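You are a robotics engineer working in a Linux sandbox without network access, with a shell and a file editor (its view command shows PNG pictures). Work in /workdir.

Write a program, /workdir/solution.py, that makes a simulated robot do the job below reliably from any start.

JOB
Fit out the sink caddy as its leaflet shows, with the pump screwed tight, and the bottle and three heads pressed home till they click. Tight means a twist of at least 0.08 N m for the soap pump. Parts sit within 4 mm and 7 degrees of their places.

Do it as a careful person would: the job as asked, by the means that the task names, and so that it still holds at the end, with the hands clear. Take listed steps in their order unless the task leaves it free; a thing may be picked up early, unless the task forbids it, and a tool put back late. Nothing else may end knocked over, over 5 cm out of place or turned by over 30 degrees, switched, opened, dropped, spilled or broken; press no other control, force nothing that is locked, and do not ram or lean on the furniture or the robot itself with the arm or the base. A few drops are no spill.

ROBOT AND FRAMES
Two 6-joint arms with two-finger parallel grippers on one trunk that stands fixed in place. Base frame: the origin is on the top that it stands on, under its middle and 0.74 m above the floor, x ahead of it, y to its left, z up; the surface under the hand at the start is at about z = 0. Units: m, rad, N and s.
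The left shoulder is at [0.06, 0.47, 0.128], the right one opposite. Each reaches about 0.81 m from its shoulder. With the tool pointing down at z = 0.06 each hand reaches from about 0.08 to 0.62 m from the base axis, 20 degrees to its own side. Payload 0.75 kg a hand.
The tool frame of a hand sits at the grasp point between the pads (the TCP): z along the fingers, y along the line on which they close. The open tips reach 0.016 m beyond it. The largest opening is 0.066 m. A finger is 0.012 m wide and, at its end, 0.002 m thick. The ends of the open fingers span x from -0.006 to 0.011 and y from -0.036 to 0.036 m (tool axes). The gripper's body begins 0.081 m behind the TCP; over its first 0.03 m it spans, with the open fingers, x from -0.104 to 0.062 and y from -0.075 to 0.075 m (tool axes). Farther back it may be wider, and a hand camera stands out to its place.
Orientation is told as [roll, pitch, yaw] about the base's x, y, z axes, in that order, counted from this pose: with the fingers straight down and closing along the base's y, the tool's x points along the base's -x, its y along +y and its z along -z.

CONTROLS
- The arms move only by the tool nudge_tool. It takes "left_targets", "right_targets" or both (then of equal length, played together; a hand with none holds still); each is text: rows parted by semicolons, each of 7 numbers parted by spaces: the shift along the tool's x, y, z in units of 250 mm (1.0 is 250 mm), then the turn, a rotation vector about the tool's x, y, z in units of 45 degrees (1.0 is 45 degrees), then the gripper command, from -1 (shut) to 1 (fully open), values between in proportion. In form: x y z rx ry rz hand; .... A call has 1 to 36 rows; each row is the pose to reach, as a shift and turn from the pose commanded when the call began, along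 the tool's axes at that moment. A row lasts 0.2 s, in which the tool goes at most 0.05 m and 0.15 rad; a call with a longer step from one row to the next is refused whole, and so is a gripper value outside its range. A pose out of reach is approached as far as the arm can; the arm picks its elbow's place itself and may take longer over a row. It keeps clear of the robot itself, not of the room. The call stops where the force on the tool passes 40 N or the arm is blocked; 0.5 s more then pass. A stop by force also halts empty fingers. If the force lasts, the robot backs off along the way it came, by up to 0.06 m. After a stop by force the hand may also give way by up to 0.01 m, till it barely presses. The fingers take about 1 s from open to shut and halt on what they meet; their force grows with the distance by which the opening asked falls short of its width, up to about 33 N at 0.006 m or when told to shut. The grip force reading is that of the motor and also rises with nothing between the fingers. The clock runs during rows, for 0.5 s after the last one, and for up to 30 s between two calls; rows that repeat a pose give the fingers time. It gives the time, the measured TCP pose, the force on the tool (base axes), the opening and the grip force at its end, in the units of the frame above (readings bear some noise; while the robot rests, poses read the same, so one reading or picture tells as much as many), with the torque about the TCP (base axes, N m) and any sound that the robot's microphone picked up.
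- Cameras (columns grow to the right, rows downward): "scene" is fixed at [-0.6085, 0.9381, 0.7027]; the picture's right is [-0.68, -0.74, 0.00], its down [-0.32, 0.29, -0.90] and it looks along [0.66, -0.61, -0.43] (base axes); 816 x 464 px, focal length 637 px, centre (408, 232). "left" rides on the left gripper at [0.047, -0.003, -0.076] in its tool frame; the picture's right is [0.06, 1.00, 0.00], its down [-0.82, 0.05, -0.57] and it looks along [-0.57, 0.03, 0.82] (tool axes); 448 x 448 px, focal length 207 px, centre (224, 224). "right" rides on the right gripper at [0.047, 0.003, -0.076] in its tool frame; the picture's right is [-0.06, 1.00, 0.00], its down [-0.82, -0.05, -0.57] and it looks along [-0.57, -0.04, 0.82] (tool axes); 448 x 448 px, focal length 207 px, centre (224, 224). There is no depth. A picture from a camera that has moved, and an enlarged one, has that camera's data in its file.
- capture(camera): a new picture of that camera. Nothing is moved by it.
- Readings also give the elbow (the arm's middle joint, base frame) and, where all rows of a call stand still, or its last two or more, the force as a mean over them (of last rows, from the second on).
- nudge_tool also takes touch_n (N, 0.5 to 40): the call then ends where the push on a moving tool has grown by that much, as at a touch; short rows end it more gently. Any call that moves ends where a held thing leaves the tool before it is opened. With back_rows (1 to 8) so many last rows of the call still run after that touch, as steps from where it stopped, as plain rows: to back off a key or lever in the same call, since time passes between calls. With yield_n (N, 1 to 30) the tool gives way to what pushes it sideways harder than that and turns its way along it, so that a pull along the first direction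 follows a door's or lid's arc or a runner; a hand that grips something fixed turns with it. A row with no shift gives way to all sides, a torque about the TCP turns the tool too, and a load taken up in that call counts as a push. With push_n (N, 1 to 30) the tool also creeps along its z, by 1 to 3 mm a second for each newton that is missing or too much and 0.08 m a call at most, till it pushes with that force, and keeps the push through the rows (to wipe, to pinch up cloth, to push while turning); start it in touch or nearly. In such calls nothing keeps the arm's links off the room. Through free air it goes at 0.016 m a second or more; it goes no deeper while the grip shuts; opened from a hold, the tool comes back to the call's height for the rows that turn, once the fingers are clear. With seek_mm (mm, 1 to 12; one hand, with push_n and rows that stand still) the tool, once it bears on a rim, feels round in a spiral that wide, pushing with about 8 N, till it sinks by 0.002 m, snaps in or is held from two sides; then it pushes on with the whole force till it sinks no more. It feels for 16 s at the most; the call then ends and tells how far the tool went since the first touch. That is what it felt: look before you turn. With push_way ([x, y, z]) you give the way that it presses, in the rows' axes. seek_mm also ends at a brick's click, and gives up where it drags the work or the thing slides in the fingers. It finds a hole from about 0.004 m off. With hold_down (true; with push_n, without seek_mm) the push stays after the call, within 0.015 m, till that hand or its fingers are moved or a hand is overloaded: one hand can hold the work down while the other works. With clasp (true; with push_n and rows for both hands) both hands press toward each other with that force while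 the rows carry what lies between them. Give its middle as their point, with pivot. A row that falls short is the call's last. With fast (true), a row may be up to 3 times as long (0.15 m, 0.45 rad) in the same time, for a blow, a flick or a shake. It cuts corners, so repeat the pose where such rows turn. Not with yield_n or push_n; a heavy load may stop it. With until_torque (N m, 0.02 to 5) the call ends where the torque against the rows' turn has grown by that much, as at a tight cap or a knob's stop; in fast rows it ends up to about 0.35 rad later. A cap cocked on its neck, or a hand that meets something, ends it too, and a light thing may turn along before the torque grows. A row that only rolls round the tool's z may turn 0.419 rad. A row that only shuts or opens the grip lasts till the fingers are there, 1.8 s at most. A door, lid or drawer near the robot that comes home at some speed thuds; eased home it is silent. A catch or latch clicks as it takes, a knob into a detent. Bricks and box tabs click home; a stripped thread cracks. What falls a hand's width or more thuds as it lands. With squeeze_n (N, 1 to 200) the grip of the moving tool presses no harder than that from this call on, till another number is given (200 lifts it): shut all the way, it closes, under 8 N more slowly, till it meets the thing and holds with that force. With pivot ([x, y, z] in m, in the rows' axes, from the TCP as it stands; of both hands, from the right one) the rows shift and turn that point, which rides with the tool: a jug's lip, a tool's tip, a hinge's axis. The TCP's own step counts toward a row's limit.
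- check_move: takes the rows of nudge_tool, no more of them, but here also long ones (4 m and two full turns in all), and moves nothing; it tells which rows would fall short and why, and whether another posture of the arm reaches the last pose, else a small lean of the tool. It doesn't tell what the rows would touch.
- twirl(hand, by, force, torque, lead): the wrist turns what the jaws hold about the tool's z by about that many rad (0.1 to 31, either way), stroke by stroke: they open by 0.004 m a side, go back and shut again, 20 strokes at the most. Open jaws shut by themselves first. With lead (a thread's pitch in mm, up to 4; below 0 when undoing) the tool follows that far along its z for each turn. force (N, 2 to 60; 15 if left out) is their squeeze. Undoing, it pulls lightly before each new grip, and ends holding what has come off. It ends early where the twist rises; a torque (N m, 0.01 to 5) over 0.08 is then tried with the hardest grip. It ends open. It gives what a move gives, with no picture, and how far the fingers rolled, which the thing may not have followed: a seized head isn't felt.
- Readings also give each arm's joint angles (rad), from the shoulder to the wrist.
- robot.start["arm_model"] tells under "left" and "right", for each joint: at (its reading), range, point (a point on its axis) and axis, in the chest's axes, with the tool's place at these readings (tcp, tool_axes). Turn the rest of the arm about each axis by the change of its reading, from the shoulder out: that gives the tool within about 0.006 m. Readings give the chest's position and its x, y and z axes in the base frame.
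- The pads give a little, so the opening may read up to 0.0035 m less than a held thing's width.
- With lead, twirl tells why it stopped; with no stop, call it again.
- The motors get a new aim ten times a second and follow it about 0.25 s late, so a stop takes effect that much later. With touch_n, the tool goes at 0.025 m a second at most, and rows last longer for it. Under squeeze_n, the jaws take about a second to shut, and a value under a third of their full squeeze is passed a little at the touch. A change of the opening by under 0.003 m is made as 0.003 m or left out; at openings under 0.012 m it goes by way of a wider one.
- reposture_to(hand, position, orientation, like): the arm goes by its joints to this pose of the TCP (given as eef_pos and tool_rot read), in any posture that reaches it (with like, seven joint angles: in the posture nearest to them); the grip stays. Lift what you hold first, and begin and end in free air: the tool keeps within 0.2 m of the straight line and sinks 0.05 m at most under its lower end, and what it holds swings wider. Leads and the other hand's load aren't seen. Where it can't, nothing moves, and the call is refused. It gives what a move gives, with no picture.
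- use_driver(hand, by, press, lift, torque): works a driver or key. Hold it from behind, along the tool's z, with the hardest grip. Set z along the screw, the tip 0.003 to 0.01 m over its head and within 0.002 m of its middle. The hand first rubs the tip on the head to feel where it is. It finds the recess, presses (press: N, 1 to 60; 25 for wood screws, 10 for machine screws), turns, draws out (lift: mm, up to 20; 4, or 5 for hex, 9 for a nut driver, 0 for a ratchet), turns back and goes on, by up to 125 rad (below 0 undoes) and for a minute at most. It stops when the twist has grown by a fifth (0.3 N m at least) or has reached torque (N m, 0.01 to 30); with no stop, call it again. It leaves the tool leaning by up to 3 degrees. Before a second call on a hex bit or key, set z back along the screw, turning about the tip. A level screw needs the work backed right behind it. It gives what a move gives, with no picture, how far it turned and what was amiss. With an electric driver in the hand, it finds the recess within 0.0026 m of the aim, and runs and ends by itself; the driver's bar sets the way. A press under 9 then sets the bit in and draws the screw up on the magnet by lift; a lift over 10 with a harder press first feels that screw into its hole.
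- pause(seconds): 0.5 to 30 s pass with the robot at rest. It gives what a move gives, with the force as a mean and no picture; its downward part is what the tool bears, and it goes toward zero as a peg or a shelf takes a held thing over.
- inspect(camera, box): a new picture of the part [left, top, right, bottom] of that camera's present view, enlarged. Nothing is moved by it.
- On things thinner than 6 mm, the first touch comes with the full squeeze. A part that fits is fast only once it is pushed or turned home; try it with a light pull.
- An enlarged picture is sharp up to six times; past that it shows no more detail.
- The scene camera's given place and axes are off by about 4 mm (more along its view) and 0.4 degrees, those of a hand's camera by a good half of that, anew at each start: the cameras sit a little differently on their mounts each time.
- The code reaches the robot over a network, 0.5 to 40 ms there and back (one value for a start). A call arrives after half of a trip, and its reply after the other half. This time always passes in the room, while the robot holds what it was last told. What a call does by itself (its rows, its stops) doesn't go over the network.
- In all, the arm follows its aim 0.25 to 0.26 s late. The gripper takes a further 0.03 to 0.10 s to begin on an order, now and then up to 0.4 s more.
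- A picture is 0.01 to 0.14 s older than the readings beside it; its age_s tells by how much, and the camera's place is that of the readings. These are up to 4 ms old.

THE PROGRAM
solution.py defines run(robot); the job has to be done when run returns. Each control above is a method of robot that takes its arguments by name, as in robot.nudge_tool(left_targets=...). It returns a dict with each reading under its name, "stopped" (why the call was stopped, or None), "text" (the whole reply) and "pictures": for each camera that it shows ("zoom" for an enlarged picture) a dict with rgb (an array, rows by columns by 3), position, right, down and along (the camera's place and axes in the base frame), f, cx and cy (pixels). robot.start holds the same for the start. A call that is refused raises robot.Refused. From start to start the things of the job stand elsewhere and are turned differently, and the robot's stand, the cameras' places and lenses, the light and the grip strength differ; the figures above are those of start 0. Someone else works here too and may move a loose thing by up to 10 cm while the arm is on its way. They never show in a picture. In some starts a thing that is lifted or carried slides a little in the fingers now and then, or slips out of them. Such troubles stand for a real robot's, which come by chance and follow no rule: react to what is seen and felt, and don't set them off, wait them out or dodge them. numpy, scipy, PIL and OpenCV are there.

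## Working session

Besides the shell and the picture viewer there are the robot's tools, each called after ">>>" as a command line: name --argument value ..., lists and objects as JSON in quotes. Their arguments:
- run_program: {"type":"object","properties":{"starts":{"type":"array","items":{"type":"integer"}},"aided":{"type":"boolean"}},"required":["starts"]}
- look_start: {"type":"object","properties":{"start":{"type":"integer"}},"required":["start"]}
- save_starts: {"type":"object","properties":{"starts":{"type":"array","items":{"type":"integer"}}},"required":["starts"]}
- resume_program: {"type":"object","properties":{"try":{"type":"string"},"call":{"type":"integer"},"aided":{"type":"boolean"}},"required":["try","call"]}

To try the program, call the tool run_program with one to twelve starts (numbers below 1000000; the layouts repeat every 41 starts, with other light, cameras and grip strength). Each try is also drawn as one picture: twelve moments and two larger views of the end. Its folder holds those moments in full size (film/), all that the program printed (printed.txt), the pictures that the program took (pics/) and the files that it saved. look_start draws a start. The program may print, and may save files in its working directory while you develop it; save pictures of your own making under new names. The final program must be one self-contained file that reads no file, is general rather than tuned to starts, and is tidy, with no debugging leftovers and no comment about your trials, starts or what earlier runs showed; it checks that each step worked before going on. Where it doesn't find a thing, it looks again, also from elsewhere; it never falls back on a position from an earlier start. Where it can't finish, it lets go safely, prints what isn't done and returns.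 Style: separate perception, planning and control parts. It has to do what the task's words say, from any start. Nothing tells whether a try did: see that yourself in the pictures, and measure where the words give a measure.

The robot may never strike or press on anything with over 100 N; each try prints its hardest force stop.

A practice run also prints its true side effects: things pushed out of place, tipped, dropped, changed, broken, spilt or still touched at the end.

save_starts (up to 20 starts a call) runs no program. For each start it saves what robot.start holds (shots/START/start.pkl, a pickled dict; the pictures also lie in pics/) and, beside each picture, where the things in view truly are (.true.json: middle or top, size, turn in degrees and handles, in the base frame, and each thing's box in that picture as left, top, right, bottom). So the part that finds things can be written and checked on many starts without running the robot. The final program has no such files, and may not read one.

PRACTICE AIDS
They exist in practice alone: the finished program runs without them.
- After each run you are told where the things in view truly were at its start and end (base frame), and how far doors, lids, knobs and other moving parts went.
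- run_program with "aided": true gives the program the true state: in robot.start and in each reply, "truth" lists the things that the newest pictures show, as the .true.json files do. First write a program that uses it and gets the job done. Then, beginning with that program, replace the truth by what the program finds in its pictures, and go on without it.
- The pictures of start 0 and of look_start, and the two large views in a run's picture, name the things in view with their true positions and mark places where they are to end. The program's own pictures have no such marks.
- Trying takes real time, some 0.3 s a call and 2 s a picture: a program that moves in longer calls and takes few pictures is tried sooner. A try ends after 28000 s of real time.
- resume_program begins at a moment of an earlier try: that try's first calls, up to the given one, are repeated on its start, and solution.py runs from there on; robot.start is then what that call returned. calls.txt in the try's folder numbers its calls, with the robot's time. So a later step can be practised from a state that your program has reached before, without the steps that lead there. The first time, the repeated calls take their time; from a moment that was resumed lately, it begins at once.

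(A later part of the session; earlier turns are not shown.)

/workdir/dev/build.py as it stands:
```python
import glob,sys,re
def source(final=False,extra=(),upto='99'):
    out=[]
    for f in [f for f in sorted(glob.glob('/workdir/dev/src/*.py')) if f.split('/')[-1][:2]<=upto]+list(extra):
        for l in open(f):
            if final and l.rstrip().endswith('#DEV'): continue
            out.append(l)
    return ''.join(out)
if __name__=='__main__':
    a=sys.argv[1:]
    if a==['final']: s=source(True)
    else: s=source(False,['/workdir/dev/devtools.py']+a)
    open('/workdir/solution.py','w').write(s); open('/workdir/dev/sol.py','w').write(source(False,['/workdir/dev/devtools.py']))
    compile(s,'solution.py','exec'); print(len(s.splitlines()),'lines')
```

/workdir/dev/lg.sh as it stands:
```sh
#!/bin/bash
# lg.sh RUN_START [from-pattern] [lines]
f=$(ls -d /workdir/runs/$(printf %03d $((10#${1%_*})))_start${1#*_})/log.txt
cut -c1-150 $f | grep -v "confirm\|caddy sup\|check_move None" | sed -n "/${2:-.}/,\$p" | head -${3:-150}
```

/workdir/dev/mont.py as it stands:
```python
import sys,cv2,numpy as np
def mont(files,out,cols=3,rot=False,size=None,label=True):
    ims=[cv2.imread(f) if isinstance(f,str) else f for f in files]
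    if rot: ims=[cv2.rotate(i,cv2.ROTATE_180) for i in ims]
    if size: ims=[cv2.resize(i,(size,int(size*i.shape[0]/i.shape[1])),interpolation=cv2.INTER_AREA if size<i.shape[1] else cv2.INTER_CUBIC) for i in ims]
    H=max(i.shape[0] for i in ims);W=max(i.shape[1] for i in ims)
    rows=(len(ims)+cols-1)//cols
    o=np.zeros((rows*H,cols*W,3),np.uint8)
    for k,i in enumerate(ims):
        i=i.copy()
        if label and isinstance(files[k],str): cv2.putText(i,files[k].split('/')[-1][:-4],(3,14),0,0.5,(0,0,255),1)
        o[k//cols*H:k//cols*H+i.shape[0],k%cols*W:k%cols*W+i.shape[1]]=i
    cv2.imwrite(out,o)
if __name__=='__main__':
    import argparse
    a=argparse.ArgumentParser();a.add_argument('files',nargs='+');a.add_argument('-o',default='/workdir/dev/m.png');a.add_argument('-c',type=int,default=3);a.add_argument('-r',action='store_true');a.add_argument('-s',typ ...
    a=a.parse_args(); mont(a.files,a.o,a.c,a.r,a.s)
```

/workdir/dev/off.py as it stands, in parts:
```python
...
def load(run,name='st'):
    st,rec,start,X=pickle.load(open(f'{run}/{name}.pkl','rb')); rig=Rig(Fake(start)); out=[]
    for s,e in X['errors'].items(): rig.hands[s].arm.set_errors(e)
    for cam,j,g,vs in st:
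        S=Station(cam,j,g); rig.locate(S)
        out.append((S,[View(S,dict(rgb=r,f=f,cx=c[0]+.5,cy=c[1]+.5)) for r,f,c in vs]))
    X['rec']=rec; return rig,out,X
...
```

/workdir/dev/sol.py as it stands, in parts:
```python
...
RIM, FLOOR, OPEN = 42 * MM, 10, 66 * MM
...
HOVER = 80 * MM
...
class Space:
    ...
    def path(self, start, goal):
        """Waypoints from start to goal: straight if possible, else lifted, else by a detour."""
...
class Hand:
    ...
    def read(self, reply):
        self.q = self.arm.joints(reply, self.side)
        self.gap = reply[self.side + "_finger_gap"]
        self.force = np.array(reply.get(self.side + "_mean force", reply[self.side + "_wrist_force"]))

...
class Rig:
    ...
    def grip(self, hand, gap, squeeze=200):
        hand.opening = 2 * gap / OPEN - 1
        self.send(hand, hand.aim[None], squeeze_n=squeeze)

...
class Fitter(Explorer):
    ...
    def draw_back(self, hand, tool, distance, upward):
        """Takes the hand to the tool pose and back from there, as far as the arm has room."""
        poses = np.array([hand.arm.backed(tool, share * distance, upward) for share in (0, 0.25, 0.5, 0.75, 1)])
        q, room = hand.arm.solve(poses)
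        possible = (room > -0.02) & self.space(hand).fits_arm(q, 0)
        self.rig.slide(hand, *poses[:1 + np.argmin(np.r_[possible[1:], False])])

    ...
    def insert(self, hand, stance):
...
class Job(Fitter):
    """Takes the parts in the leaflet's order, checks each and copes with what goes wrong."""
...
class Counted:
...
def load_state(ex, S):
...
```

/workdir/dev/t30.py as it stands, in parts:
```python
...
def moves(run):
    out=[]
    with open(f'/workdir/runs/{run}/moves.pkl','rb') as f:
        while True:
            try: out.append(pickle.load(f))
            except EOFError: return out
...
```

```bash
cd /workdir && dev/lg.sh 38_2 "CHECKPOINT second" 48; echo ...; dev/lg.sh 38_2 "CHECKPOINT pump" 62
```

```text
CHECKPOINT second divider 158 t 238.0 cpu 22
   route second divider seat 0.06
   pick left lean 0 up 0.0 cost 0.01 [415.7  354.07  62.24]
  [13] block sup 0.80 seen 790 moved [-0.  -0.1  0. ] mm [-0.  -0.   0.1] deg
  [14] second divider sup 1.00 seen 108 moved [ 0.3 -0.2  0.3] mm [-0.3  0.1 -0.2] deg
  [15] second divider sup 1.00 seen 108 moved [0.  0.2 0. ] mm [-0.   0.1 -0.1] deg
   eased in [0.69 0.04 0.17] [-0.7 -0.2  1.4]
   grasp gap 0.0029
  [16] second divider in the hand sup 1.00 seen 148 moved [0.1 0.1 0.3] mm [-0.2  0.3  0.3] deg
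CHECKPOINT picked 173 t 261.6 cpu 26
   route second divider seat 0.05
   seat left lean 0 up 0.0 cost 0.05 [340.5   48.16  68.5 ]
  [17] second divider in the hand sup 1.00 seen 136 moved [-0.1  0.1  0.2] mm [-0.1  0.1 -0. ] deg
  [20] second divider sup 0.96 seen 572 moved [-0.1 -0.   0.1] mm [ 0.  -0.2  0.1] deg
   at 8.0 [ 0.13 -0.41 39.37] [-0.1 -1.1  0.3]
   at 4.0 [ 1.36  1.17 36.39] [ 1.9 -2.2 -1. ]
   at 0.0 [ 1.09 -1.92 34.79] [ 1.  -1.2  0.7]
   at -3.0 [-1.17 -1.81 31.62] [-1.1  0.5  6.1]
   bear 2.0 [-1.04 -1.66 31.64] [-0.7  0.9  4.6] 0.0029
   bear 3.5 [-0.98 -1.32 31.47] [ 0.7 -0.7  5.8] 0.0029
   bear 5.0 [-1.35 -1.81 30.88] [ 0.3 -1.8 10.3] 0.0029
TROUBLE 192 the second divider does not go in
CHECKPOINT second divider 192 t 290.0 cpu 26
   route second divider seat 0.55
   seat left lean 0 up 0.0 cost 0.05 [340.31  48.31  68.5 ]
  [21] second divider in the hand sup 1.00 seen 136 moved [-0.3 -0.2 -0. ] mm [-0.4  0.9 -0.1] deg
  [24] second divider sup 0.95 seen 588 moved [0.2 0.1 0.1] mm [-0.1  0.3  0.1] deg
   at 8.0 [ 0.6   0.27 39.41] [ 2.7 -4.3 -0.3]
   at 4.0 [ 0.13 -0.02 36.5 ] [-2.8  3.3 -1.1]
   at 0.0 [ 0.22 -0.09 32.88] [ 0.1 -0.9  1.8]
   at -3.0 [ 0.18 -0.02 28.52] [-0.1 -0.2  0.2]
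   bear 2.0 [-0.86  0.3  25.22] [-1.9  2.9 -0.3] 0.0029
   bear 2.0 [-0.98  0.34 17.67] [-0.9  1.5  0. ] 0.0029
   bear 2.0 [-0.67 -0.11 15.36] [ 0.5 -1.3  0.7] 0.0029
   bear 2.0 [-0.58 -0.01 12.18] [ 0.9 -0.3  1.7] 0.0029
   bear 2.0 [-0.5   0.    9.48] [-0.5  1.2 -0.3] 0.0029
   bear 2.0 [-0.75  0.26  6.29] [ 0.4 -0.6  0.5] 0.0029
   bear 2.0 [-0.7   0.19  2.58] [ 1.4 -1.5  1. ] 0.0029
   bear 2.0 [-0.56  0.06  0.03] [-0.1  1.7  0.1] 0.0029
   bear 2.0 [ 0.19 -0.84 -0.22] [ 0.7 -1.1  6.6] 0.0029
   bear 0.5 [ 0.13 -0.77 -0.12] [-0.18  0.22  4.15] 0.0029
  [25] snap down
  [28] second divider sup 0.98 seen 429 moved [-0.7 -0.1  1.1] mm [0.4 1.5 0.3] deg
   misfit [1.33 1.78 3.34]
CHECKPOINT released 222 t 331.4 cpu 27
CHECKPOINT bottle 222 t 331.4 cpu 27
   route bottle seat 0.83
   pick right lean 48 up 0.0 cost 0.31 [150.47  22.77  28.82]
...
CHECKPOINT pump 274 t 411.3 cpu 32
   route pump table 4.9
   pick left lean 15 up 0.0 cost 1.64 [351.07 311.43  20.86]
  [40] pump sup 0.35 seen 316 moved [ 5.1 -3.1 -0. ] mm [ 0.   0.  -3.7] deg
TROUBLE 278 the pump is not where it was expected
   seek yellow pad None
   seek pump [332.82 308.51  17.  ]
   seek yellow pad [335.08 576.91  12.4 ]
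CHECKPOINT pump 391 t 536.4 cpu 42
   route pump seat 2.32
   pick left lean 20 up 0.0 cost 0.74 [335.9  284.35  25.45]
  [41] pump sup 0.99 seen 350 moved [ 0.6 -0.5  0. ] mm [0.  0.  0.2] deg
  [42] pump sup 0.96 seen 308 moved [0.3 0.  0. ] mm [-0.  -0.  -0.1] deg
   eased in [ 0.16  0.14 -0.1 ] [-0.7  0.1  1.4]
   grasp gap 0.0326
  [43] pump in the hand sup 0.95 seen 310 moved [ 0.1  0.3 -0. ] mm [-0.8 -0.1  0.1] deg
CHECKPOINT picked 403 t 556.3 cpu 46
   route pump seat 1.58
   seat left lean 70 up 0.0 cost 1.58 [383.16 -47.37 107.42]
  [44] pump in the hand sup 0.94 seen 310 moved [ 0.3 -0.   0. ] mm [ 0.   0.3 -0.1] deg
  [47] bottle sup 0.98 seen 736 moved [ 0.7 -0.2 -0.5] mm [-0.5 -0.6 -0.3] deg
  [48] pump sup 0.95 seen 862 moved [0. 0. 0.] mm [ 0.   0.1 -0.1] deg
   at 8.0 [-0.11 -0.1  82.79] [-0.7 -0.3  0.7]
   at 4.0 [ 0.15  0.01 79.06] [ 0.   0.6 -1.7]
   at 0.0 [-0.58 -0.69 74.64] [ 0.3 -0.5 -0.6]
   at -3.0 [-0.88 -0.47 71.04] [0.3 1.6 0.9]
   bear 2.0 [-2.88 -0.04 63.74] [ 0.  -1.1  1.5] 0.0326
   bear 2.0 [-4.   -0.94 51.77] [-0.6 -1.3 -0.2] 0.0326
   bear 2.0 [-5.44 -1.35 41.47] [-0.5  1.2  0.5] 0.0326
   bear 2.0 [-5.8  -2.25 30.5 ] [ 0.2  0.3 -0.1] 0.0326
   bear 2.0 [-5.93 -2.42 18.48] [ 0.6 -0.2 -0.9] 0.0326
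   bear 2.0 [-3.13  0.63 13.26] [-0.3  1.2  1.7] 0.0326
   bear 2.0 [-1.72 -0.89 12.96] [ 0.  -2.   4.8] 0.0326
   bear 3.5 [-2.11 -1.25 13.08] [-0.5  0.9  5. ] 0.0326
   bear 5.0 [-2.1  -1.28 12.82] [-1.1  0.4  8.9] 0.0326
TROUBLE 425 the pump does not go in
CHECKPOINT pump 425 t 601.2 cpu 47
   route pump seat 2.12
   seat left lean 70 up 0.0 cost 1.62 [383.4  -47.17 106.81]
  [49] pump in the hand sup 0.96 seen 312 moved [-0.1 -0.   0.1] mm [ 0.2 -1.9 -0.1] deg
  [52] bottle sup 0.97 seen 768 moved [ 0.5 -0.3 -0.6] mm [0. 0. 0.] deg
  [53] pump sup 0.94 seen 888 moved [ 0.1 -0.   0.1] mm [ 0.   0.1 -0.2] deg
   at 8.0 [-0.73  0.52 84.11] [ 0.4 -1.8 -2.1]
   at 4.0 [ 0.26 -0.48 79.04] [-1.7  3.9 -0.8]
   at 0.0 [ 1.13  1.1  75.58] [ 1.1 -0.2 -0.2]
   at -3.0 [ 0.5   1.56 70.77] [-0.3  0.5  1.4]
   bear 2.0 [-3.3  -0.38 62.86] [ 0.4 -0.5 -0.7] 0.0326
   bear 2.0 [-4.92 -0.22 50.74] [-1.   2.8  0.5] 0.0326
   bear 2.0 [-6.01 -1.04 36.98] [-0.7  1.4 -0.3] 0.0326
   bear 2.0 [-5.93 -1.83 27.41] [ 0.6 -0.6  0.1] 0.0326
   bear 2.0 [-5.84 -2.08 15.19] [-0.4  1.1  0.5] 0.0326
   bear 2.0 [-1.65 -0.83 13.79] [ 0.5 -1.3  5.6] 0.0326
   bear 2.0 [-1.27 -0.85 13.78] [-1.   2.2  5.2] 0.0326
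   bear 3.5 [-1.33 -1.29 13.72] [-0.8  2.8  6.1] 0.0326
   bear 5.0 [-1.73 -1.05 13.65] [0.  0.6 9.2] 0.0326
TROUBLE 446 the pump does not go in
CHECKPOINT pump 446 t 638.6 cpu 49
   route pump seat 2.62
   seat left lean 70 up 0.0 cost 1.62 [383.47 -47.47 106.18]
  [54] pump in the hand sup 0.96 seen 316 moved [-0.1 -0.  -0. ] mm [ 0.  -0.7 -0. ] deg
  [57] bottle sup 0.98 seen 810 moved [ 0.5 -0.5 -0.3] mm [0.1 0.1 0.1] deg
  [58] pump sup 0.96 seen 900 moved [-0. -0. -0.] mm [ 0. -0.  0.] deg
```

```bash
cd /workdir && cat > dev/x8.py <<'E'
def run(robot):
    ims = []
    def shot(tag):
        im = robot.inspect(camera='scene', box=[250, 130, 650, 357])['pictures']['zoom']['rgb'][..., ::-1].copy()
        cv2.putText(im, tag, (5, 30), 0, 1, (0, 0, 255), 2); ims.append(cv2.resize(im, (408, 232)))
    shot('start')
    r = robot.nudge_tool(right_targets='0 0 0 0 0 0 0.15', squeeze_n=200); shot('open %.1f' % r['t']); print(r['t'], r.get('heard'), r['right_wrist_force'])
    for k in range(10):
        r = robot.nudge_tool(right_targets='0 0 -0.035 0 0 0 0.15'); shot('up %.1f' % r['t']); print(r['t'], r.get('heard'), r['right_wrist_force'])
    cv2.imwrite('strip.png', np.vstack([np.hstack(ims[i:i + 3]) for i in range(0, 12, 3)]))
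E
python3 dev/build.py dev/x8.py; tail -5 solution.py | cut -c1-100
```

```text
2679 lines
    shot('start')
    r = robot.nudge_tool(right_targets='0 0 0 0 0 0 0.15', squeeze_n=200); shot('open %.1f' % r['t']
    for k in range(10):
        r = robot.nudge_tool(right_targets='0 0 -0.035 0 0 0 0.15'); shot('up %.1f' % r['t']); print
    cv2.imwrite('strip.png', np.vstack([np.hstack(ims[i:i + 3]) for i in range(0, 12, 3)]))
```

>>> resume_program --try "038_start1" --call 369

```text
start 1: the program ran to its end; ended at 643 s after 23 calls; force stops 0; side effects: none; picture: runs/039_start1/film.png
truly, at the start (base frame, m): sink caddy middle [0.327, -0.105, 0.021], turned -89.0 degrees; caddy divider middle [0.471, 0.219, 0.032], turned -95.0 degrees; caddy divider middle [0.468, 0.174, 0.032], turned -95.0 degrees; washing-up pad middle [0.428, 0.373, 0.013], turned -164.0 degrees; washing-up pad middle [0.446, -0.073, 0.013], turned 173.0 degrees; washing-up pad middle [0.192, -0.111, 0.013], turned 19.0 degrees; dish brush handle middle [0.402, -0.373, 0.054], turned -76.0 degrees; cup brush handle middle [0.325, -0.367, 0.064], turned -99.0 degrees; dish soap bottle middle [0.186, 0.15, 0.027], turned -161.0 degrees; soap pump middle [0.159, 0.03, 0.017], turned -18.0 degrees; pump head middle [0.27, -0.304, 0.011], turned -127.0 degrees; dish brush head middle [0.556, -0.462, 0.022], turned 88.0 degrees; cup brush head middle [0.391, -0.429, 0.02], turned -6.0 degrees; packing block middle [0.468, 0.174, 0.034], turned -95.0 degrees; caddy leaflet middle [0.619, -0.136, 0.133], turned -89.0 degrees
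truly, at the end (base frame, m): sink caddy middle [0.326, -0.104, 0.021], turned -89.0 degrees; caddy divider middle [0.325, -0.099, 0.038], turned -89.0 degrees; caddy divider middle [0.325, -0.064, 0.038], turned -89.0 degrees; washing-up pad middle [0.428, 0.373, 0.013], turned -164.0 degrees; washing-up pad middle [0.446, -0.073, 0.013], turned 173.0 degrees; washing-up pad middle [0.192, -0.111, 0.013], turned 19.0 degrees; dish brush handle middle [0.402, -0.373, 0.054], turned -76.0 degrees; cup brush handle middle [0.325, -0.367, 0.064], turned -99.0 degrees; dish soap bottle middle [0.324, 0.01, 0.059], turned 91.0 degrees; soap pump middle [0.324, 0.01, 0.084], turned 50.0 degrees; pump head middle [0.324, -0.004, 0.135], turned -90.0 degrees; dish brush head middle [0.556, -0.462, 0.022], turned 88.0 degrees; cup brush head middle [0.391, -0.429, 0.02], turned -6.0 degrees; packing block middle [0.468, 0.175, 0.034], turned -94.0 degrees; caddy leaflet middle [0.619, -0.136, 0.133], turned -89.0 degrees
635.2 None [0.0, -0.3, 0.4]
636.0 None [-1.1, -2.0, -1.3]
636.8 None [-1.7, -2.1, -0.1]
637.5 None [-2.2, -4.2, -2.3]
638.3 None [-1.1, -5.0, -2.3]
639.0 None [-1.8, -3.6, -1.5]
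639.8 None [-0.6, -1.4, -0.3]
640.5 None [-0.5, -1.7, -0.2]
641.3 None [-1.0, -2.1, -0.6]
642.0 None [-1.1, -0.4, 0.1]
642.8 None [-0.7, -1.0, 0.4]
```

```bash
cd /workdir && cat > dev/x8.py <<'E'
def run(robot):
    ims = []
    def shot(tag):
        im = robot.inspect(camera='scene', box=[250, 130, 650, 357])['pictures']['zoom']['rgb'][..., ::-1].copy()
        cv2.putText(im, tag, (5, 30), 0, 1, (0, 0, 255), 2); ims.append(cv2.resize(im, (612, 348)))
    M = []
    with open('/workdir/runs/038_start1/moves.pkl', 'rb') as f:
        with suppress(EOFError):
            while 1: M.append(pickle.load(f))
    k = max(i for i, m in enumerate(M) if m[6])
    S = pickle.load(open('/workdir/runs/038_start1/cp_340.pkl', 'rb')); job = Job(Counted(robot, 369, S['start'])); load_state(job, S)
    hand = job.rig.hands['right']; hand.aim = M[k][1]; hand.q = M[k][2]; hand.load = None
    shot('start')
    job.rig.grip(hand, 0.038); shot('open')
    job.draw_back(hand, hand.tool, HOVER, 0.0); shot('back'); print(hand.q, M[k + 2][2], job.rig.robot.last['t'])
    job.rig.grip(hand, OPEN); shot('wide')
    cv2.imwrite('strip.png', np.vstack([np.hstack(ims[i:i + 2]) for i in range(0, 4, 2)]))
E
python3 dev/build.py dev/x8.py
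```

```text
2686 lines
```

>>> resume_program --try "038_start1" --call 369

```text
start 1: the program ran to its end; ended at 639 s after 7 calls; force stops 0; side effects: none; picture: runs/040_start1/film.png
truly, at the start (base frame, m): sink caddy middle [0.327, -0.105, 0.021], turned -89.0 degrees; caddy divider middle [0.471, 0.219, 0.032], turned -95.0 degrees; caddy divider middle [0.468, 0.174, 0.032], turned -95.0 degrees; washing-up pad middle [0.428, 0.373, 0.013], turned -164.0 degrees; washing-up pad middle [0.446, -0.073, 0.013], turned 173.0 degrees; washing-up pad middle [0.192, -0.111, 0.013], turned 19.0 degrees; dish brush handle middle [0.402, -0.373, 0.054], turned -76.0 degrees; cup brush handle middle [0.325, -0.367, 0.064], turned -99.0 degrees; dish soap bottle middle [0.186, 0.15, 0.027], turned -161.0 degrees; soap pump middle [0.159, 0.03, 0.017], turned -18.0 degrees; pump head middle [0.27, -0.304, 0.011], turned -127.0 degrees; dish brush head middle [0.556, -0.462, 0.022], turned 88.0 degrees; cup brush head middle [0.391, -0.429, 0.02], turned -6.0 degrees; packing block middle [0.468, 0.174, 0.034], turned -95.0 degrees; caddy leaflet middle [0.619, -0.136, 0.133], turned -89.0 degrees
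truly, at the end (base frame, m): sink caddy middle [0.326, -0.104, 0.021], turned -89.0 degrees; caddy divider middle [0.325, -0.099, 0.038], turned -89.0 degrees; caddy divider middle [0.325, -0.064, 0.038], turned -89.0 degrees; washing-up pad middle [0.428, 0.373, 0.013], turned -164.0 degrees; washing-up pad middle [0.446, -0.073, 0.013], turned 173.0 degrees; washing-up pad middle [0.192, -0.111, 0.013], turned 19.0 degrees; dish brush handle middle [0.402, -0.373, 0.054], turned -76.0 degrees; cup brush handle middle [0.325, -0.367, 0.064], turned -99.0 degrees; dish soap bottle middle [0.324, 0.01, 0.059], turned 91.0 degrees; soap pump middle [0.324, 0.01, 0.084], turned 50.0 degrees; pump head middle [0.324, -0.004, 0.135], turned -90.0 degrees; dish brush head middle [0.556, -0.462, 0.022], turned 88.0 degrees; cup brush head middle [0.391, -0.429, 0.02], turned -6.0 degrees; packing block middle [0.468, 0.175, 0.034], turned -94.0 degrees; caddy leaflet middle [0.619, -0.136, 0.133], turned -89.0 degrees
[ 1.08  0.69  0.54 -0.07  1.8   2.17] [ 1.08  0.7   0.53 -0.07  1.81  2.17] 637.6
```

```bash
cd /workdir && cat > dev/x8.py <<'E'
def run(robot):
    ims = []
    def shot(tag):
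        im = robot.inspect(camera='scene', box=[250, 130, 650, 357])['pictures']['zoom']['rgb'][..., ::-1].copy()
        cv2.putText(im, tag, (5, 30), 0, 1, (0, 0, 255), 2); ims.append(cv2.resize(im, (612, 348)))
    print(robot.start['t'], robot.start['text'][:600])
    shot('start')
    robot.nudge_tool(right_targets='0 0 0 0 0 0 1', squeeze_n=200); shot('wide')
    cv2.imwrite('strip.png', np.hstack(ims))
E
python3 dev/build.py dev/x8.py
```

```text
2678 lines
```

>>> resume_program --try "038_start1" --call 371

```text
start 1: the program ran to its end; ended at 639 s after 3 calls; force stops 0; side effects: none; picture: runs/041_start1/film.png
truly, at the start (base frame, m): sink caddy middle [0.327, -0.105, 0.021], turned -89.0 degrees; caddy divider middle [0.471, 0.219, 0.032], turned -95.0 degrees; caddy divider middle [0.468, 0.174, 0.032], turned -95.0 degrees; washing-up pad middle [0.428, 0.373, 0.013], turned -164.0 degrees; washing-up pad middle [0.446, -0.073, 0.013], turned 173.0 degrees; washing-up pad middle [0.192, -0.111, 0.013], turned 19.0 degrees; dish brush handle middle [0.402, -0.373, 0.054], turned -76.0 degrees; cup brush handle middle [0.325, -0.367, 0.064], turned -99.0 degrees; dish soap bottle middle [0.186, 0.15, 0.027], turned -161.0 degrees; soap pump middle [0.159, 0.03, 0.017], turned -18.0 degrees; pump head middle [0.27, -0.304, 0.011], turned -127.0 degrees; dish brush head middle [0.556, -0.462, 0.022], turned 88.0 degrees; cup brush head middle [0.391, -0.429, 0.02], turned -6.0 degrees; packing block middle [0.468, 0.174, 0.034], turned -95.0 degrees; caddy leaflet middle [0.619, -0.136, 0.133], turned -89.0 degrees
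truly, at the end (base frame, m): sink caddy middle [0.326, -0.104, 0.021], turned -89.0 degrees; caddy divider middle [0.325, -0.099, 0.038], turned -89.0 degrees; caddy divider middle [0.325, -0.064, 0.038], turned -89.0 degrees; washing-up pad middle [0.428, 0.373, 0.013], turned -164.0 degrees; washing-up pad middle [0.446, -0.073, 0.013], turned 173.0 degrees; washing-up pad middle [0.192, -0.111, 0.013], turned 19.0 degrees; dish brush handle middle [0.402, -0.373, 0.054], turned -76.0 degrees; cup brush handle middle [0.325, -0.367, 0.064], turned -99.0 degrees; dish soap bottle middle [0.151, 0.059, 0.027], turned 2.0 degrees; soap pump middle [0.152, 0.034, 0.027], turned 2.0 degrees; pump head middle [0.141, -0.017, 0.027], turned -177.0 degrees; dish brush head middle [0.556, -0.462, 0.022], turned 88.0 degrees; cup brush head middle [0.391, -0.429, 0.02], turned -6.0 degrees; packing block middle [0.468, 0.175, 0.034], turned -94.0 degrees; caddy leaflet middle [0.619, -0.136, 0.133], turned -89.0 degrees
637.5 t: 637.5
left_eef_pos: [0.412, 0.1755, 0.165]
left_tool_rot: [0.124, 1.372, 1.131]
left_wrist_force: [0.0, 1.2, 0.1]
left_wrist_torque: [-0.01, -0.01, 0.02]
left_finger_gap: 0.0655
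left_finger_force: 0.0
left_joint angles: [0.276, 0.569, 0.0, 1.504, 1.255, 1.723, 1.04]
left_elbow: [0.264, 0.4122, 0.3489]
right_eef_pos: [0.3276, 0.002, 0.2222]
right_tool_rot: [0.128, 0.005, -1.106]
right_wrist_force: [1.1, 0.0, -1.4]
right_wrist_torque: [0.05, -0.03, -0.01]
right_finger_gap: 0.0376
right_finger_force: 0.0
right_joint angles: [1.08, 0.698, 0.0, 0.529, -0.072, 1.805, 2.168]
right_elbow: [0.172, -
```

View /workdir/runs/041_start1/strip.png

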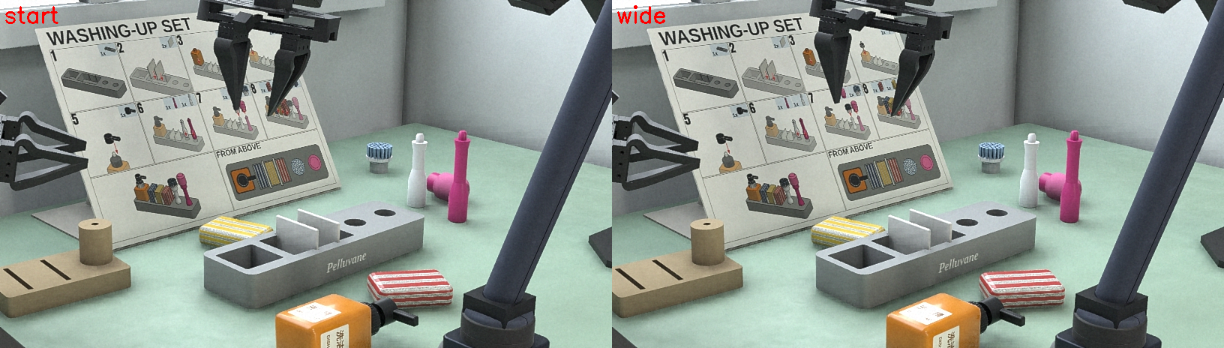

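```bash
cd /workdir; cat runs/041_start1/printed.txt | cut -c1-200 | tail -15; ls runs/041_start1/film; rm -f dev/m.png; python3 - <<'E'
import sys; sys.path.insert(0,'dev')
from mont import mont
import cv2,glob
f=sorted(glob.glob('runs/041_start1/film/*.png'))
mont([cv2.imread(x)[100:380,200:680] for x in f[:6]],'dev/m.png',3,size=448)
E
```

```text
left_tool_rot: [0.124, 1.372, 1.131]
left_wrist_force: [0.0, 1.2, 0.1]
left_wrist_torque: [-0.01, -0.01, 0.02]
left_finger_gap: 0.0655
left_finger_force: 0.0
left_joint angles: [0.276, 0.569, 0.0, 1.504, 1.255, 1.723, 1.04]
left_elbow: [0.264, 0.4122, 0.3489]
right_eef_pos: [0.3276, 0.002, 0.2222]
right_tool_rot: [0.128, 0.005, -1.106]
right_wrist_force: [1.1, 0.0, -1.4]
right_wrist_torque: [0.05, -0.03, -0.01]
right_finger_gap: 0.0376
right_finger_force: 0.0
right_joint angles: [1.08, 0.698, 0.0, 0.529, -0.072, 1.805, 2.168]
right_elbow: [0.172, -
00_634s.png
01_634s.png
02_634s.png
03_634s.png
04_634s.png
05_634s.png
06_639s.png
07_639s.png
08_639s.png
09_639s.png
10_639s.png
11_639s.png
```

```bash
cd /workdir && cat > dev/x8.py <<'E'
def run(robot):
    ims = []
    def shot(tag):
        im = robot.inspect(camera='scene', box=[250, 130, 650, 357])['pictures']['zoom']['rgb'][..., ::-1].copy()
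        cv2.putText(im, tag, (5, 30), 0, 1, (0, 0, 255), 2); ims.append(cv2.resize(im, (612, 348)))
    M = []
    with open('/workdir/runs/038_start1/moves.pkl', 'rb') as f:
        with suppress(EOFError):
            while 1: M.append(pickle.load(f))
    k = max(i for i, m in enumerate(M) if m[6]) + 1
    S = pickle.load(open('/workdir/runs/038_start1/cp_340.pkl', 'rb')); job = Job(Counted(robot, 370, S['start'])); load_state(job, S)
    hand = job.rig.hands['right']; hand.aim = M[k][1]; hand.q = M[k][2]; hand.load = None; hand.opening = 2 * 0.038 / OPEN - 1; hand.gap = robot.start['right_finger_gap']
    shot('start')
    send = job.rig.send
    def piecewise(hand, aims, **o):
        print(len(aims), 'rows')
        for i in range(0, len(aims), 3): r = send(hand, aims[i:i + 3]); shot('%.1f' % r['t'])
    job.rig.send = piecewise
    job.draw_back(hand, hand.tool, HOVER, 0.0)
    cv2.imwrite('strip.png', np.vstack([np.hstack(ims[i:i + 2]) for i in range(0, 4, 2)]))
E
python3 dev/build.py dev/x8.py
```

```text
2689 lines
```

>>> resume_program --try "038_start1" --call 370

```text
start 1: the program ran to its end; ended at 639 s after 7 calls; force stops 0; side effects: none; picture: runs/042_start1/film.png
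truly, at the start (base frame, m): sink caddy middle [0.327, -0.105, 0.021], turned -89.0 degrees; caddy divider middle [0.471, 0.219, 0.032], turned -95.0 degrees; caddy divider middle [0.468, 0.174, 0.032], turned -95.0 degrees; washing-up pad middle [0.428, 0.373, 0.013], turned -164.0 degrees; washing-up pad middle [0.446, -0.073, 0.013], turned 173.0 degrees; washing-up pad middle [0.192, -0.111, 0.013], turned 19.0 degrees; dish brush handle middle [0.402, -0.373, 0.054], turned -76.0 degrees; cup brush handle middle [0.325, -0.367, 0.064], turned -99.0 degrees; dish soap bottle middle [0.186, 0.15, 0.027], turned -161.0 degrees; soap pump middle [0.159, 0.03, 0.017], turned -18.0 degrees; pump head middle [0.27, -0.304, 0.011], turned -127.0 degrees; dish brush head middle [0.556, -0.462, 0.022], turned 88.0 degrees; cup brush head middle [0.391, -0.429, 0.02], turned -6.0 degrees; packing block middle [0.468, 0.174, 0.034], turned -95.0 degrees; caddy leaflet middle [0.619, -0.136, 0.133], turned -89.0 degrees
truly, at the end (base frame, m): sink caddy middle [0.326, -0.104, 0.021], turned -89.0 degrees; caddy divider middle [0.325, -0.099, 0.038], turned -89.0 degrees; caddy divider middle [0.325, -0.064, 0.038], turned -89.0 degrees; washing-up pad middle [0.428, 0.373, 0.013], turned -164.0 degrees; washing-up pad middle [0.446, -0.073, 0.013], turned 173.0 degrees; washing-up pad middle [0.135, -0.18, 0.013], turned -57.0 degrees; dish brush handle middle [0.402, -0.373, 0.054], turned -76.0 degrees; cup brush handle middle [0.325, -0.367, 0.064], turned -99.0 degrees; dish soap bottle middle [0.221, -0.004, 0.027], turned -177.0 degrees; soap pump middle [0.223, -0.029, 0.027], turned -177.0 degrees; pump head middle [0.239, -0.079, 0.027], turned 3.0 degrees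; dish brush head middle [0.556, -0.462, 0.022], turned 88.0 degrees; cup brush head middle [0.391, -0.429, 0.02], turned -6.0 degrees; packing block middle [0.468, 0.175, 0.034], turned -94.0 degrees; caddy leaflet middle [0.619, -0.136, 0.133], turned -89.0 degrees
9 rows
```

View /workdir/runs/042_start1/strip.png

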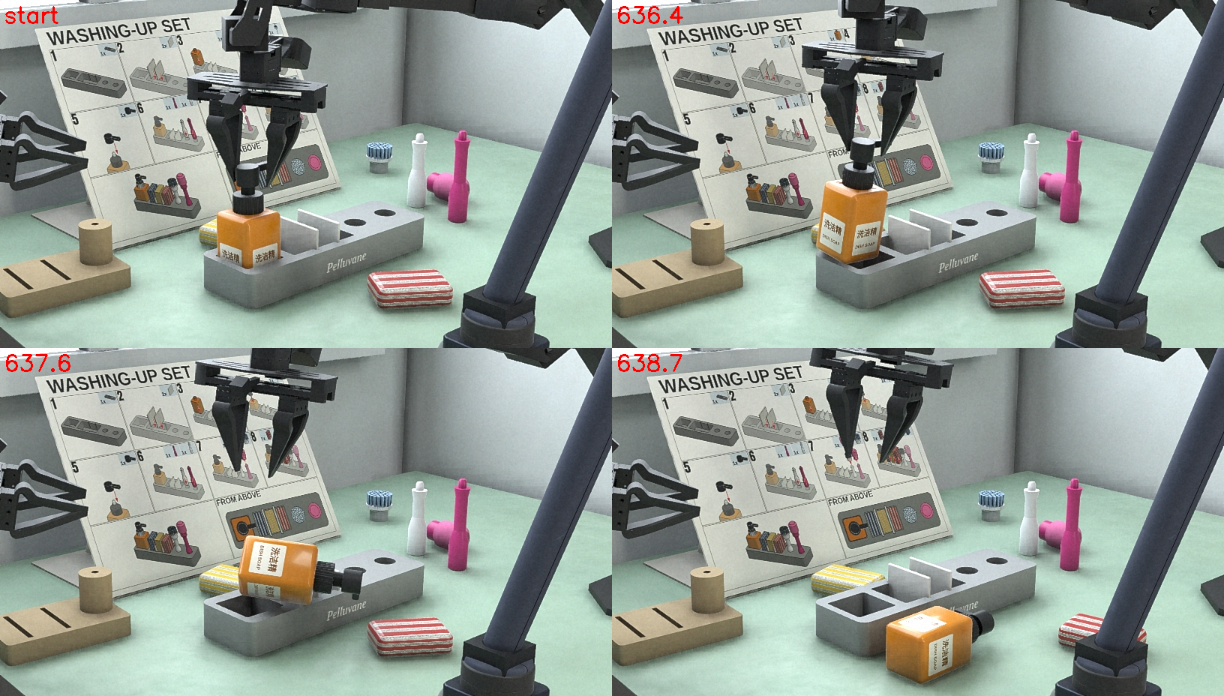

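```bash
cd /workdir && python3 - <<'E'
s=open('dev/x8.py').read()
s=s.replace("""        im = robot.inspect(camera='scene', box=[250, 130, 650, 357])['pictures']['zoom']['rgb'][..., ::-1].copy()
        cv2.putText(im, tag, (5, 30), 0, 1, (0, 0, 255), 2); ims.append(cv2.resize(im, (612, 348)))""",
"""        im = np.hstack([robot.inspect(camera=c, box=b)['pictures']['zoom']['rgb'][..., ::-1] for c, b in (('left', [110, 60, 330, 280]), ('right', [120, 120, 330, 330]))])
        im = np.ascontiguousarray((255 * (im / 255) ** 0.6).astype(np.uint8)); cv2.putText(im, tag, (5, 30), 0, 1, (0, 0, 255), 2); ims.append(cv2.resize(im, (760, 380)))""")
s=s.replace("for i in range(0, len(aims), 3): r = send(hand, aims[i:i + 3]); shot('%.1f' % r['t'])","for i in range(0, 5, 1): r = send(hand, aims[i:i + 1]); shot('%.1f' % r['t']); print(r['right_wrist_force'], r.get('heard'), r['right_eef_pos'])")
s=s.replace("range(0, 4, 2)","range(0, 6, 2)")
open('dev/x8.py','w').write(s)
E
python3 dev/build.py dev/x8.py; grep -n "heard" runs/038_start*/log.txt | cut -c1-170; grep -n "heard" runs/0{2,3}*_start0/log.txt | cut -c1-170
```

```text
2689 lines
runs/038_start1/log.txt:125:   call 248 nudge_tool None {'heard': 'snap'}
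runs/038_start1/log.txt:177:   call 316 twirl it has come off its thread and is still held {'heard': 'pop', 'fingers rolled': 2.304, 'strokes': 2}
runs/038_start1/log.txt:218:   call 366 nudge_tool None {'heard': 'snap'}
runs/038_start2/log.txt:140:   call 264 nudge_tool None {'heard': 'snap'}
runs/038_start23/log.txt:130:   call 267 nudge_tool None {'heard': 'snap'}
runs/038_start23/log.txt:166:   call 310 nudge_tool None {'heard': 'pop'}
runs/038_start23/log.txt:224:   call 386 nudge_tool None {'heard': 'snap'}
runs/038_start23/log.txt:330:   call 520 nudge_tool None {'heard': 'snap'}
runs/038_start23/log.txt:368:   call 567 nudge_tool None {'heard': 'snap'}
runs/038_start3/log.txt:125:   call 249 nudge_tool None {'heard': 'snap'}
runs/027_start0/log.txt:107:   call 481 nudge_tool None {'heard': 'snap'}
runs/027_start0/log.txt:206:   call 622 nudge_tool None {'heard': 'snap'}
runs/028_start0/log.txt:35:   call 622 nudge_tool None {'heard': 'snap'}
runs/031_start0/log.txt:29:   call 619 nudge_tool None {'heard': 'snap'}
runs/035_start0/log.txt:42:   call 695 nudge_tool None {'heard': 'snap'}
runs/035_start0/log.txt:61:   call 727 nudge_tool None {'heard': 'thud'}
runs/035_start0/log.txt:78:   call 801 nudge_tool None {'heard': 'thud'}
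```

>>> resume_program --try "038_start1" --call 370

```text
start 1: the program ran to its end; ended at 639 s after 17 calls; force stops 0; side effects: none; picture: runs/043_start1/film.png
truly, at the start (base frame, m): sink caddy middle [0.327, -0.105, 0.021], turned -89.0 degrees; caddy divider middle [0.471, 0.219, 0.032], turned -95.0 degrees; caddy divider middle [0.468, 0.174, 0.032], turned -95.0 degrees; washing-up pad middle [0.428, 0.373, 0.013], turned -164.0 degrees; washing-up pad middle [0.446, -0.073, 0.013], turned 173.0 degrees; washing-up pad middle [0.192, -0.111, 0.013], turned 19.0 degrees; dish brush handle middle [0.402, -0.373, 0.054], turned -76.0 degrees; cup brush handle middle [0.325, -0.367, 0.064], turned -99.0 degrees; dish soap bottle middle [0.186, 0.15, 0.027], turned -161.0 degrees; soap pump middle [0.159, 0.03, 0.017], turned -18.0 degrees; pump head middle [0.27, -0.304, 0.011], turned -127.0 degrees; dish brush head middle [0.556, -0.462, 0.022], turned 88.0 degrees; cup brush head middle [0.391, -0.429, 0.02], turned -6.0 degrees; packing block middle [0.468, 0.174, 0.034], turned -95.0 degrees; caddy leaflet middle [0.619, -0.136, 0.133], turned -89.0 degrees
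truly, at the end (base frame, m): sink caddy middle [0.326, -0.104, 0.021], turned -89.0 degrees; caddy divider middle [0.325, -0.099, 0.038], turned -89.0 degrees; caddy divider middle [0.325, -0.064, 0.038], turned -89.0 degrees; washing-up pad middle [0.428, 0.373, 0.013], turned -164.0 degrees; washing-up pad middle [0.446, -0.073, 0.013], turned 173.0 degrees; washing-up pad middle [0.192, -0.111, 0.013], turned 19.0 degrees; dish brush handle middle [0.402, -0.373, 0.054], turned -76.0 degrees; cup brush handle middle [0.325, -0.367, 0.064], turned -99.0 degrees; dish soap bottle middle [0.31, -0.007, 0.079], turned 102.0 degrees; soap pump middle [0.295, -0.02, 0.094], turned 53.0 degrees; pump head middle [0.267, -0.057, 0.119], turned -80.0 degrees; dish brush head middle [0.556, -0.462, 0.022], turned 88.0 degrees; cup brush head middle [0.391, -0.429, 0.02], turned -6.0 degrees; packing block middle [0.468, 0.175, 0.034], turned -94.0 degrees; caddy leaflet middle [0.619, -0.136, 0.133], turned -89.0 degrees
9 rows
[-1.0, -1.8, -1.5] None [0.3279, 0.0033, 0.1428]
[-2.4, -4.6, -2.9] None [0.3275, 0.0032, 0.1626]
[-2.3, -4.4, -1.4] None [0.3275, 0.0029, 0.1788]
[-0.5, -1.1, -0.7] None [0.3277, 0.0031, 0.1804]
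[0.1, 0.3, -0.9] None [0.3277, 0.0026, 0.1921]
```

View /workdir/runs/043_start1/strip.png

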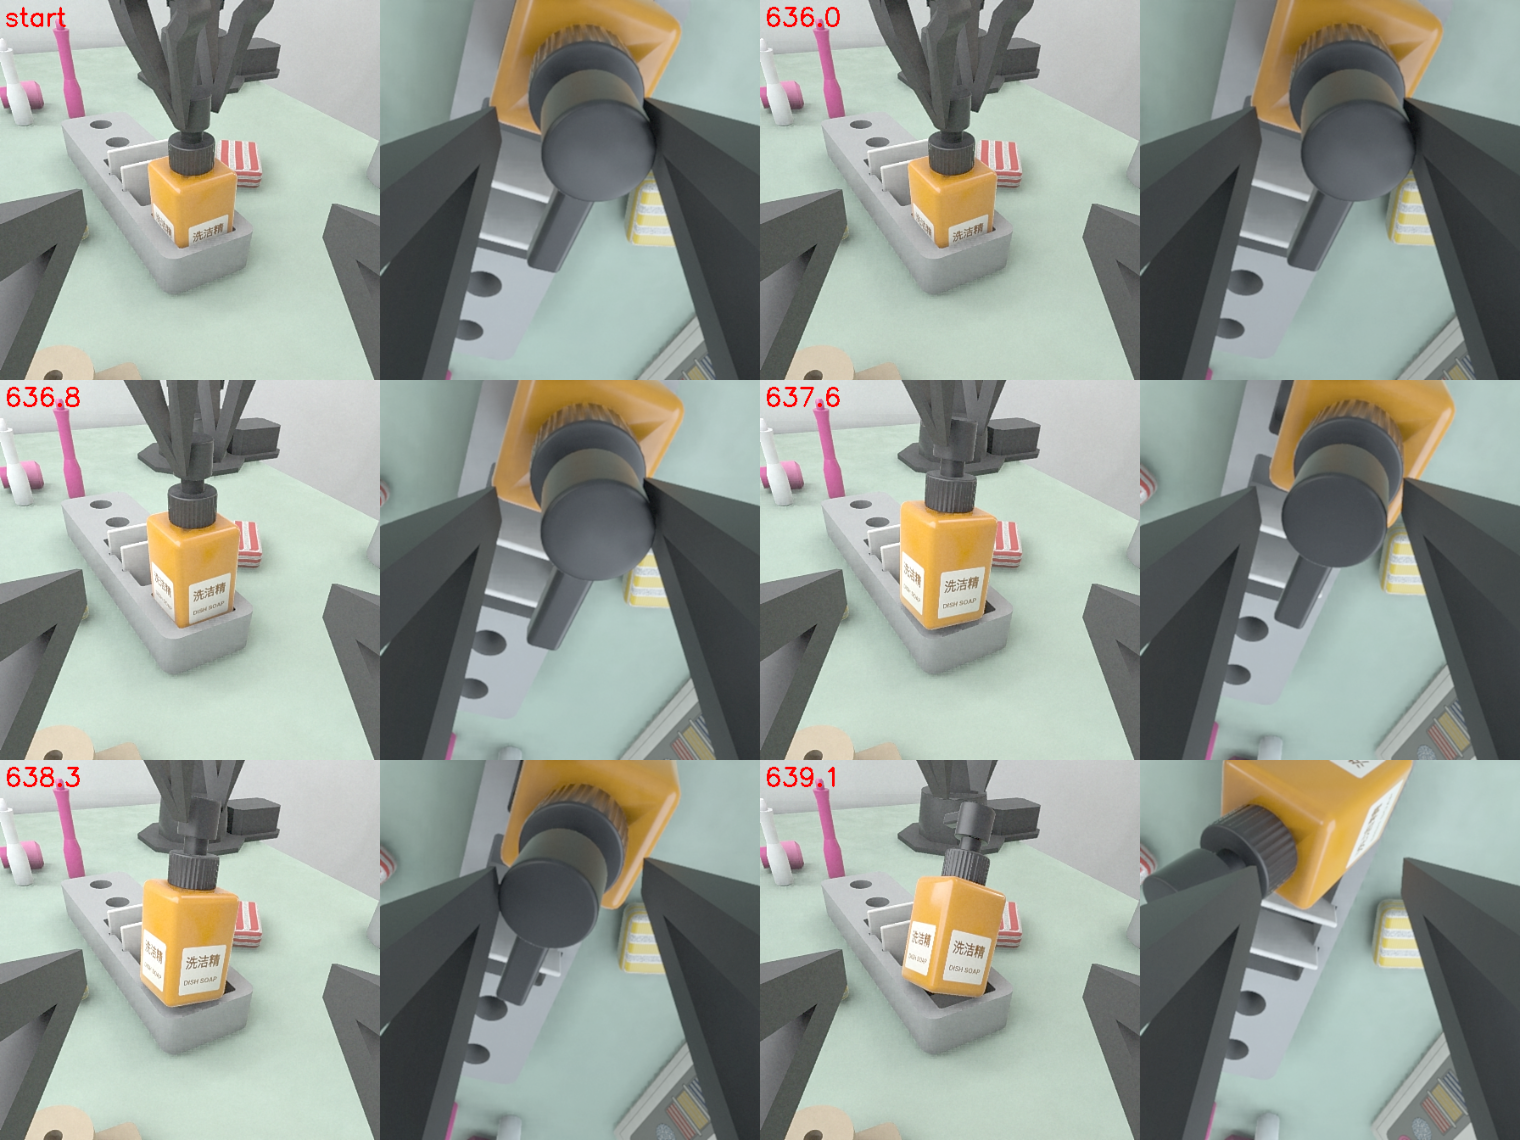

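```bash
cd /workdir && dev/lg.sh 38_23 "CHECKPOINT pump" 85; grep -n "twirl\|pop" runs/02[3-6]_start0/printed.txt runs/02[3-6]_start0/log.txt 2>/dev/null | cut -c1-220 | head -20
```

```text
CHECKPOINT pump 277 t 399.0 cpu 34
   route pump seat 1.78
   pick left lean 20 up 0.0 cost 0.09 [537.26 343.76  25.46]
  [41] pump sup 0.96 seen 380 moved [-0.3 -0.6 -0. ] mm [ 0. -0.  0.] deg
  [42] pump sup 0.94 seen 374 moved [ 0.2 -0.5 -0. ] mm [ 0. -0. -0.] deg
   eased in [-0.    0.34  0.48] [ 0.9 -0.4  1.3]
   grasp gap 0.0329
  [43] pump in the hand sup 0.89 seen 340 moved [ 0.4  0.9 -0.7] mm [ 0.4 -0.4 -0.4] deg
CHECKPOINT picked 291 t 423.2 cpu 39
   route pump seat 1.69
   seat left lean 70 up 0.0 cost 1.69 [ 419.06 -141.31  107.42]
  [44] pump in the hand sup 0.96 seen 336 moved [ 0.4 -0.2 -0.4] mm [0.1 0.3 0.1] deg
  [47] bottle sup 0.95 seen 1212 moved [ 0.2 -0.2 -1.4] mm [-0.1  0.3 -0.1] deg
  [48] pump sup 0.93 seen 948 moved [-0.3  0.2  0.5] mm [-0.2 -0.5  0.2] deg
   at 8.0 [ 0.65 -0.45 84.16] [ 0.4 -1.6  2. ]
   at 4.0 [-0.11  0.15 78.52] [-0.4  1.3  0. ]
   at 0.0 [ 0.38  0.15 77.17] [-0.6 -0.5  1.3]
   at -3.0 [ 0.33 -0.42 71.73] [-0.4  0.3  0.4]
   bear 2.0 [-3.05  0.88 62.92] [ 0.9 -0.9  0.7] 0.0329
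   bear 2.0 [-4.35  0.36 50.16] [ 0.7 -2.3  0.5] 0.0329
   bear 2.0 [-5.13  0.37 38.33] [0.1 1.5 0. ] 0.0329
   bear 2.0 [-6.32 -0.51 27.52] [-0.7  2.5  1.4] 0.0329
   bear 2.0 [-6.38 -1.36 18.25] [ 0.3 -1.2  1.5] 0.0329
   bear 2.0 [-2.61  0.85 12.86] [-0.6  1.5  2.4] 0.0329
   call 310 nudge_tool None {'heard': 'pop'}
   bear 2.0 [-3.79  0.8   7.5 ] [0.2 0.2 3. ] 0.0329
   bear 2.0 [-2.88  0.51  7.33] [-0.1  0.3  2.5] 0.0329
   bear 3.5 [-2.21  0.46  7.14] [-0.5  0.   6.5] 0.0329
   bear 5.0 [-1.14  0.04  6.76] [ 0.6 -2.6  6.8] 0.0329
   bear 0.5 [-1.18  0.18  6.97] [ 0.26 -0.14  1.83] 0.0329
  [49] snap down
  [52] bottle sup 0.99 seen 668 moved [ 0.7 -0.5  1.6] mm [-0.5 -0.4 -0.3] deg
  [53] pump sup 0.95 seen 942 moved [ 0.7 -0.4 -0.9] mm [ 0.2  0.2 -3.6] deg
   misfit [5.68 0.49 0.6 ]
CHECKPOINT released 323 t 475.7 cpu 41
   turning [ inf 0.03]
   turn right lean 0 up 0.0 cost 0.03 [ 426.35 -144.51  121.49]
  [54] pump sup 0.92 seen 252 moved [-0.3  0.1  0. ] mm [-0.1  0.7 -0.1] deg
  [55] pump sup 0.92 seen 288 moved [-0.4  0.1  0.1] mm [-0.   0.2 -0. ] deg
   eased in [ 0.81 -0.27  1.22] [-2.5 -2.1 -0.4]
   call 338 twirl None {'fingers rolled': 4.992, 'strokes': 3}
   call 339 twirl None {'fingers rolled': 4.992, 'strokes': 3}
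   call 340 twirl the twist at the wrist rose to the torque asked for {'fingers rolled': 2.81, 'strokes': 3}
  [58] bottle sup 1.00 seen 204 moved [ 0.5  0.7 -0.8] mm [-1.1  0.5  1.4] deg
  [59] pump sup 0.88 seen 452 moved [ 0.  -0.2 -0.3] mm [-0.3  0.   0. ] deg
   misfit [0.11 1.18 1.09]
CHECKPOINT pump head 347 t 573.5 cpu 41
   route pump head seat 0.76
   pick right lean 0 up 0.0 cost 0.71 [ 424.74 -351.74   19.99]
  [60] pump head sup 0.98 seen 184 moved [-0.6 -0.3 -0. ] mm [-0.  -0.  -0.6] deg
  [61] pump head sup 0.98 seen 198 moved [-0.1  0.1 -0. ] mm [-0.  -0.   0.2] deg
   eased in [ 0.09 -0.02  0.31] [ 0.4 -0.1  0.9]
   grasp gap 0.0235
  [62] pump head in the hand sup 0.99 seen 154 moved [ 0.7  0.2 -0.5] mm [ 0.3  2.  -0.3] deg
CHECKPOINT picked 360 t 589.9 cpu 45
   route pump head seat 0.05
   seat right lean 1 up 0.0 cost 0.05 [ 426.98 -143.78  142.8 ]
  [63] pump head in the hand sup 0.94 seen 156 moved [-0.1 -0.2  0.2] mm [ 1.1 -0.   0.4] deg
  [66] pump sup 0.89 seen 877 moved [-0.3  0.6  0.3] mm [ 1.  -0.2  0.3] deg
  [67] pump head sup 0.96 seen 472 moved [-0.1 -0.2  0.2] mm [ 0.8 -0.8 -0.1] deg
   at 8.0 [-0.35  0.21 20.99] [-3.7 -2.8 -1.6]
   at 4.0 [-0.35 -0.71 16.51] [3.5 3.1 1.2]
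   at 0.0 [-0.11 -1.31 12.31] [-1.5 -0.1 -1.1]
   at -3.0 [0.42 0.11 9.66] [-0.4  0.  -0.2]
   bear 2.0 [1.31 0.02 8.85] [0.6 1.4 2.2] 0.0235
   bear 2.0 [-0.41 -1.18  7.24] [-1.7 -1.3 -0.1] 0.0235
   bear 2.0 [-0.2  -0.79  6.71] [-0.3  0.4  1.6] 0.0235
   bear 3.5 [ 0.24 -1.4   6.21] [-0.1 -0.7  1.7] 0.0235
   bear 5.0 [0.49 0.04 4.87] [1.6 1.3 8.8] 0.0235
   bear 4.3 [ 0.85 -1.2   4.73] [0.6 1.4 4.7] 0.0235
   bear 10.0 [-0.5  -0.91  4.55] [-0.32  0.15  7.48] 0.0235
   bear 14.0 [-0.59 -0.81  4.36] [ 0.42  0.76 11.19] 0.0235
   bear 18.0 [-0.61 -0.48  4.21] [ 1.9   1.36 16.48] 0.0235
   bear 22.0 [-0.43 -0.59  3.51] [ 1.3   1.43 18.9 ] 0.0235
   call 386 nudge_tool None {'heard': 'snap'}
   bear 26.0 [-0.84 -0.84 -0.66] [ 0.03  0.02 21.92] 0.0235
   bear 0.5 [0.22 0.11 0.08] [1.42 1.62 5.99] 0.0235
  [68] snap down
  [71] pump sup 0.96 seen 539 moved [-0.2 -0.7  0.6] mm [0.6 0.1 0.1] deg
  [72] pump head sup 0.95 seen 717 moved [-0.  -0.1  0.3] mm [-0.   0.1 -0. ] deg
   misfit [-0.11  0.36  0.48]
CHECKPOINT released 396 t 637.4 cpu 46
CHECKPOINT dish handle 396 t 637.4 cpu 46
   route dish handle seat 0.27
   pick right lean 15 up 0.0 cost 0.02 [ 286.98 -249.2    73.  ]
runs/025_start0/printed.txt:87:   call 275 nudge_tool ['heard: pop'] None {}
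runs/026_start0/printed.txt:6:CHECKPOINT before twirl 300 t 463.5 cpu 1
runs/026_start0/printed.txt:7:   call 301 twirl None {'fingers rolled': 3.997, 'strokes': 3}
runs/026_start0/printed.txt:33:   call 304 twirl None {'fingers rolled': 3.997, 'strokes': 3}
runs/026_start0/printed.txt:43:   call 307 twirl the twist at the wrist rose to the torque asked for {'fingers rolled': 1.658, 'strokes': 3}
runs/026_start0/printed.txt:52:   call 310 twirl the twist at the wrist rose to the torque asked for {'fingers rolled': 1.187, 'strokes': 2}
runs/026_start0/printed.txt:62:   call 313 twirl the twist at the wrist rose to the torque asked for {'fingers rolled': 1.815, 'strokes': 3}
```

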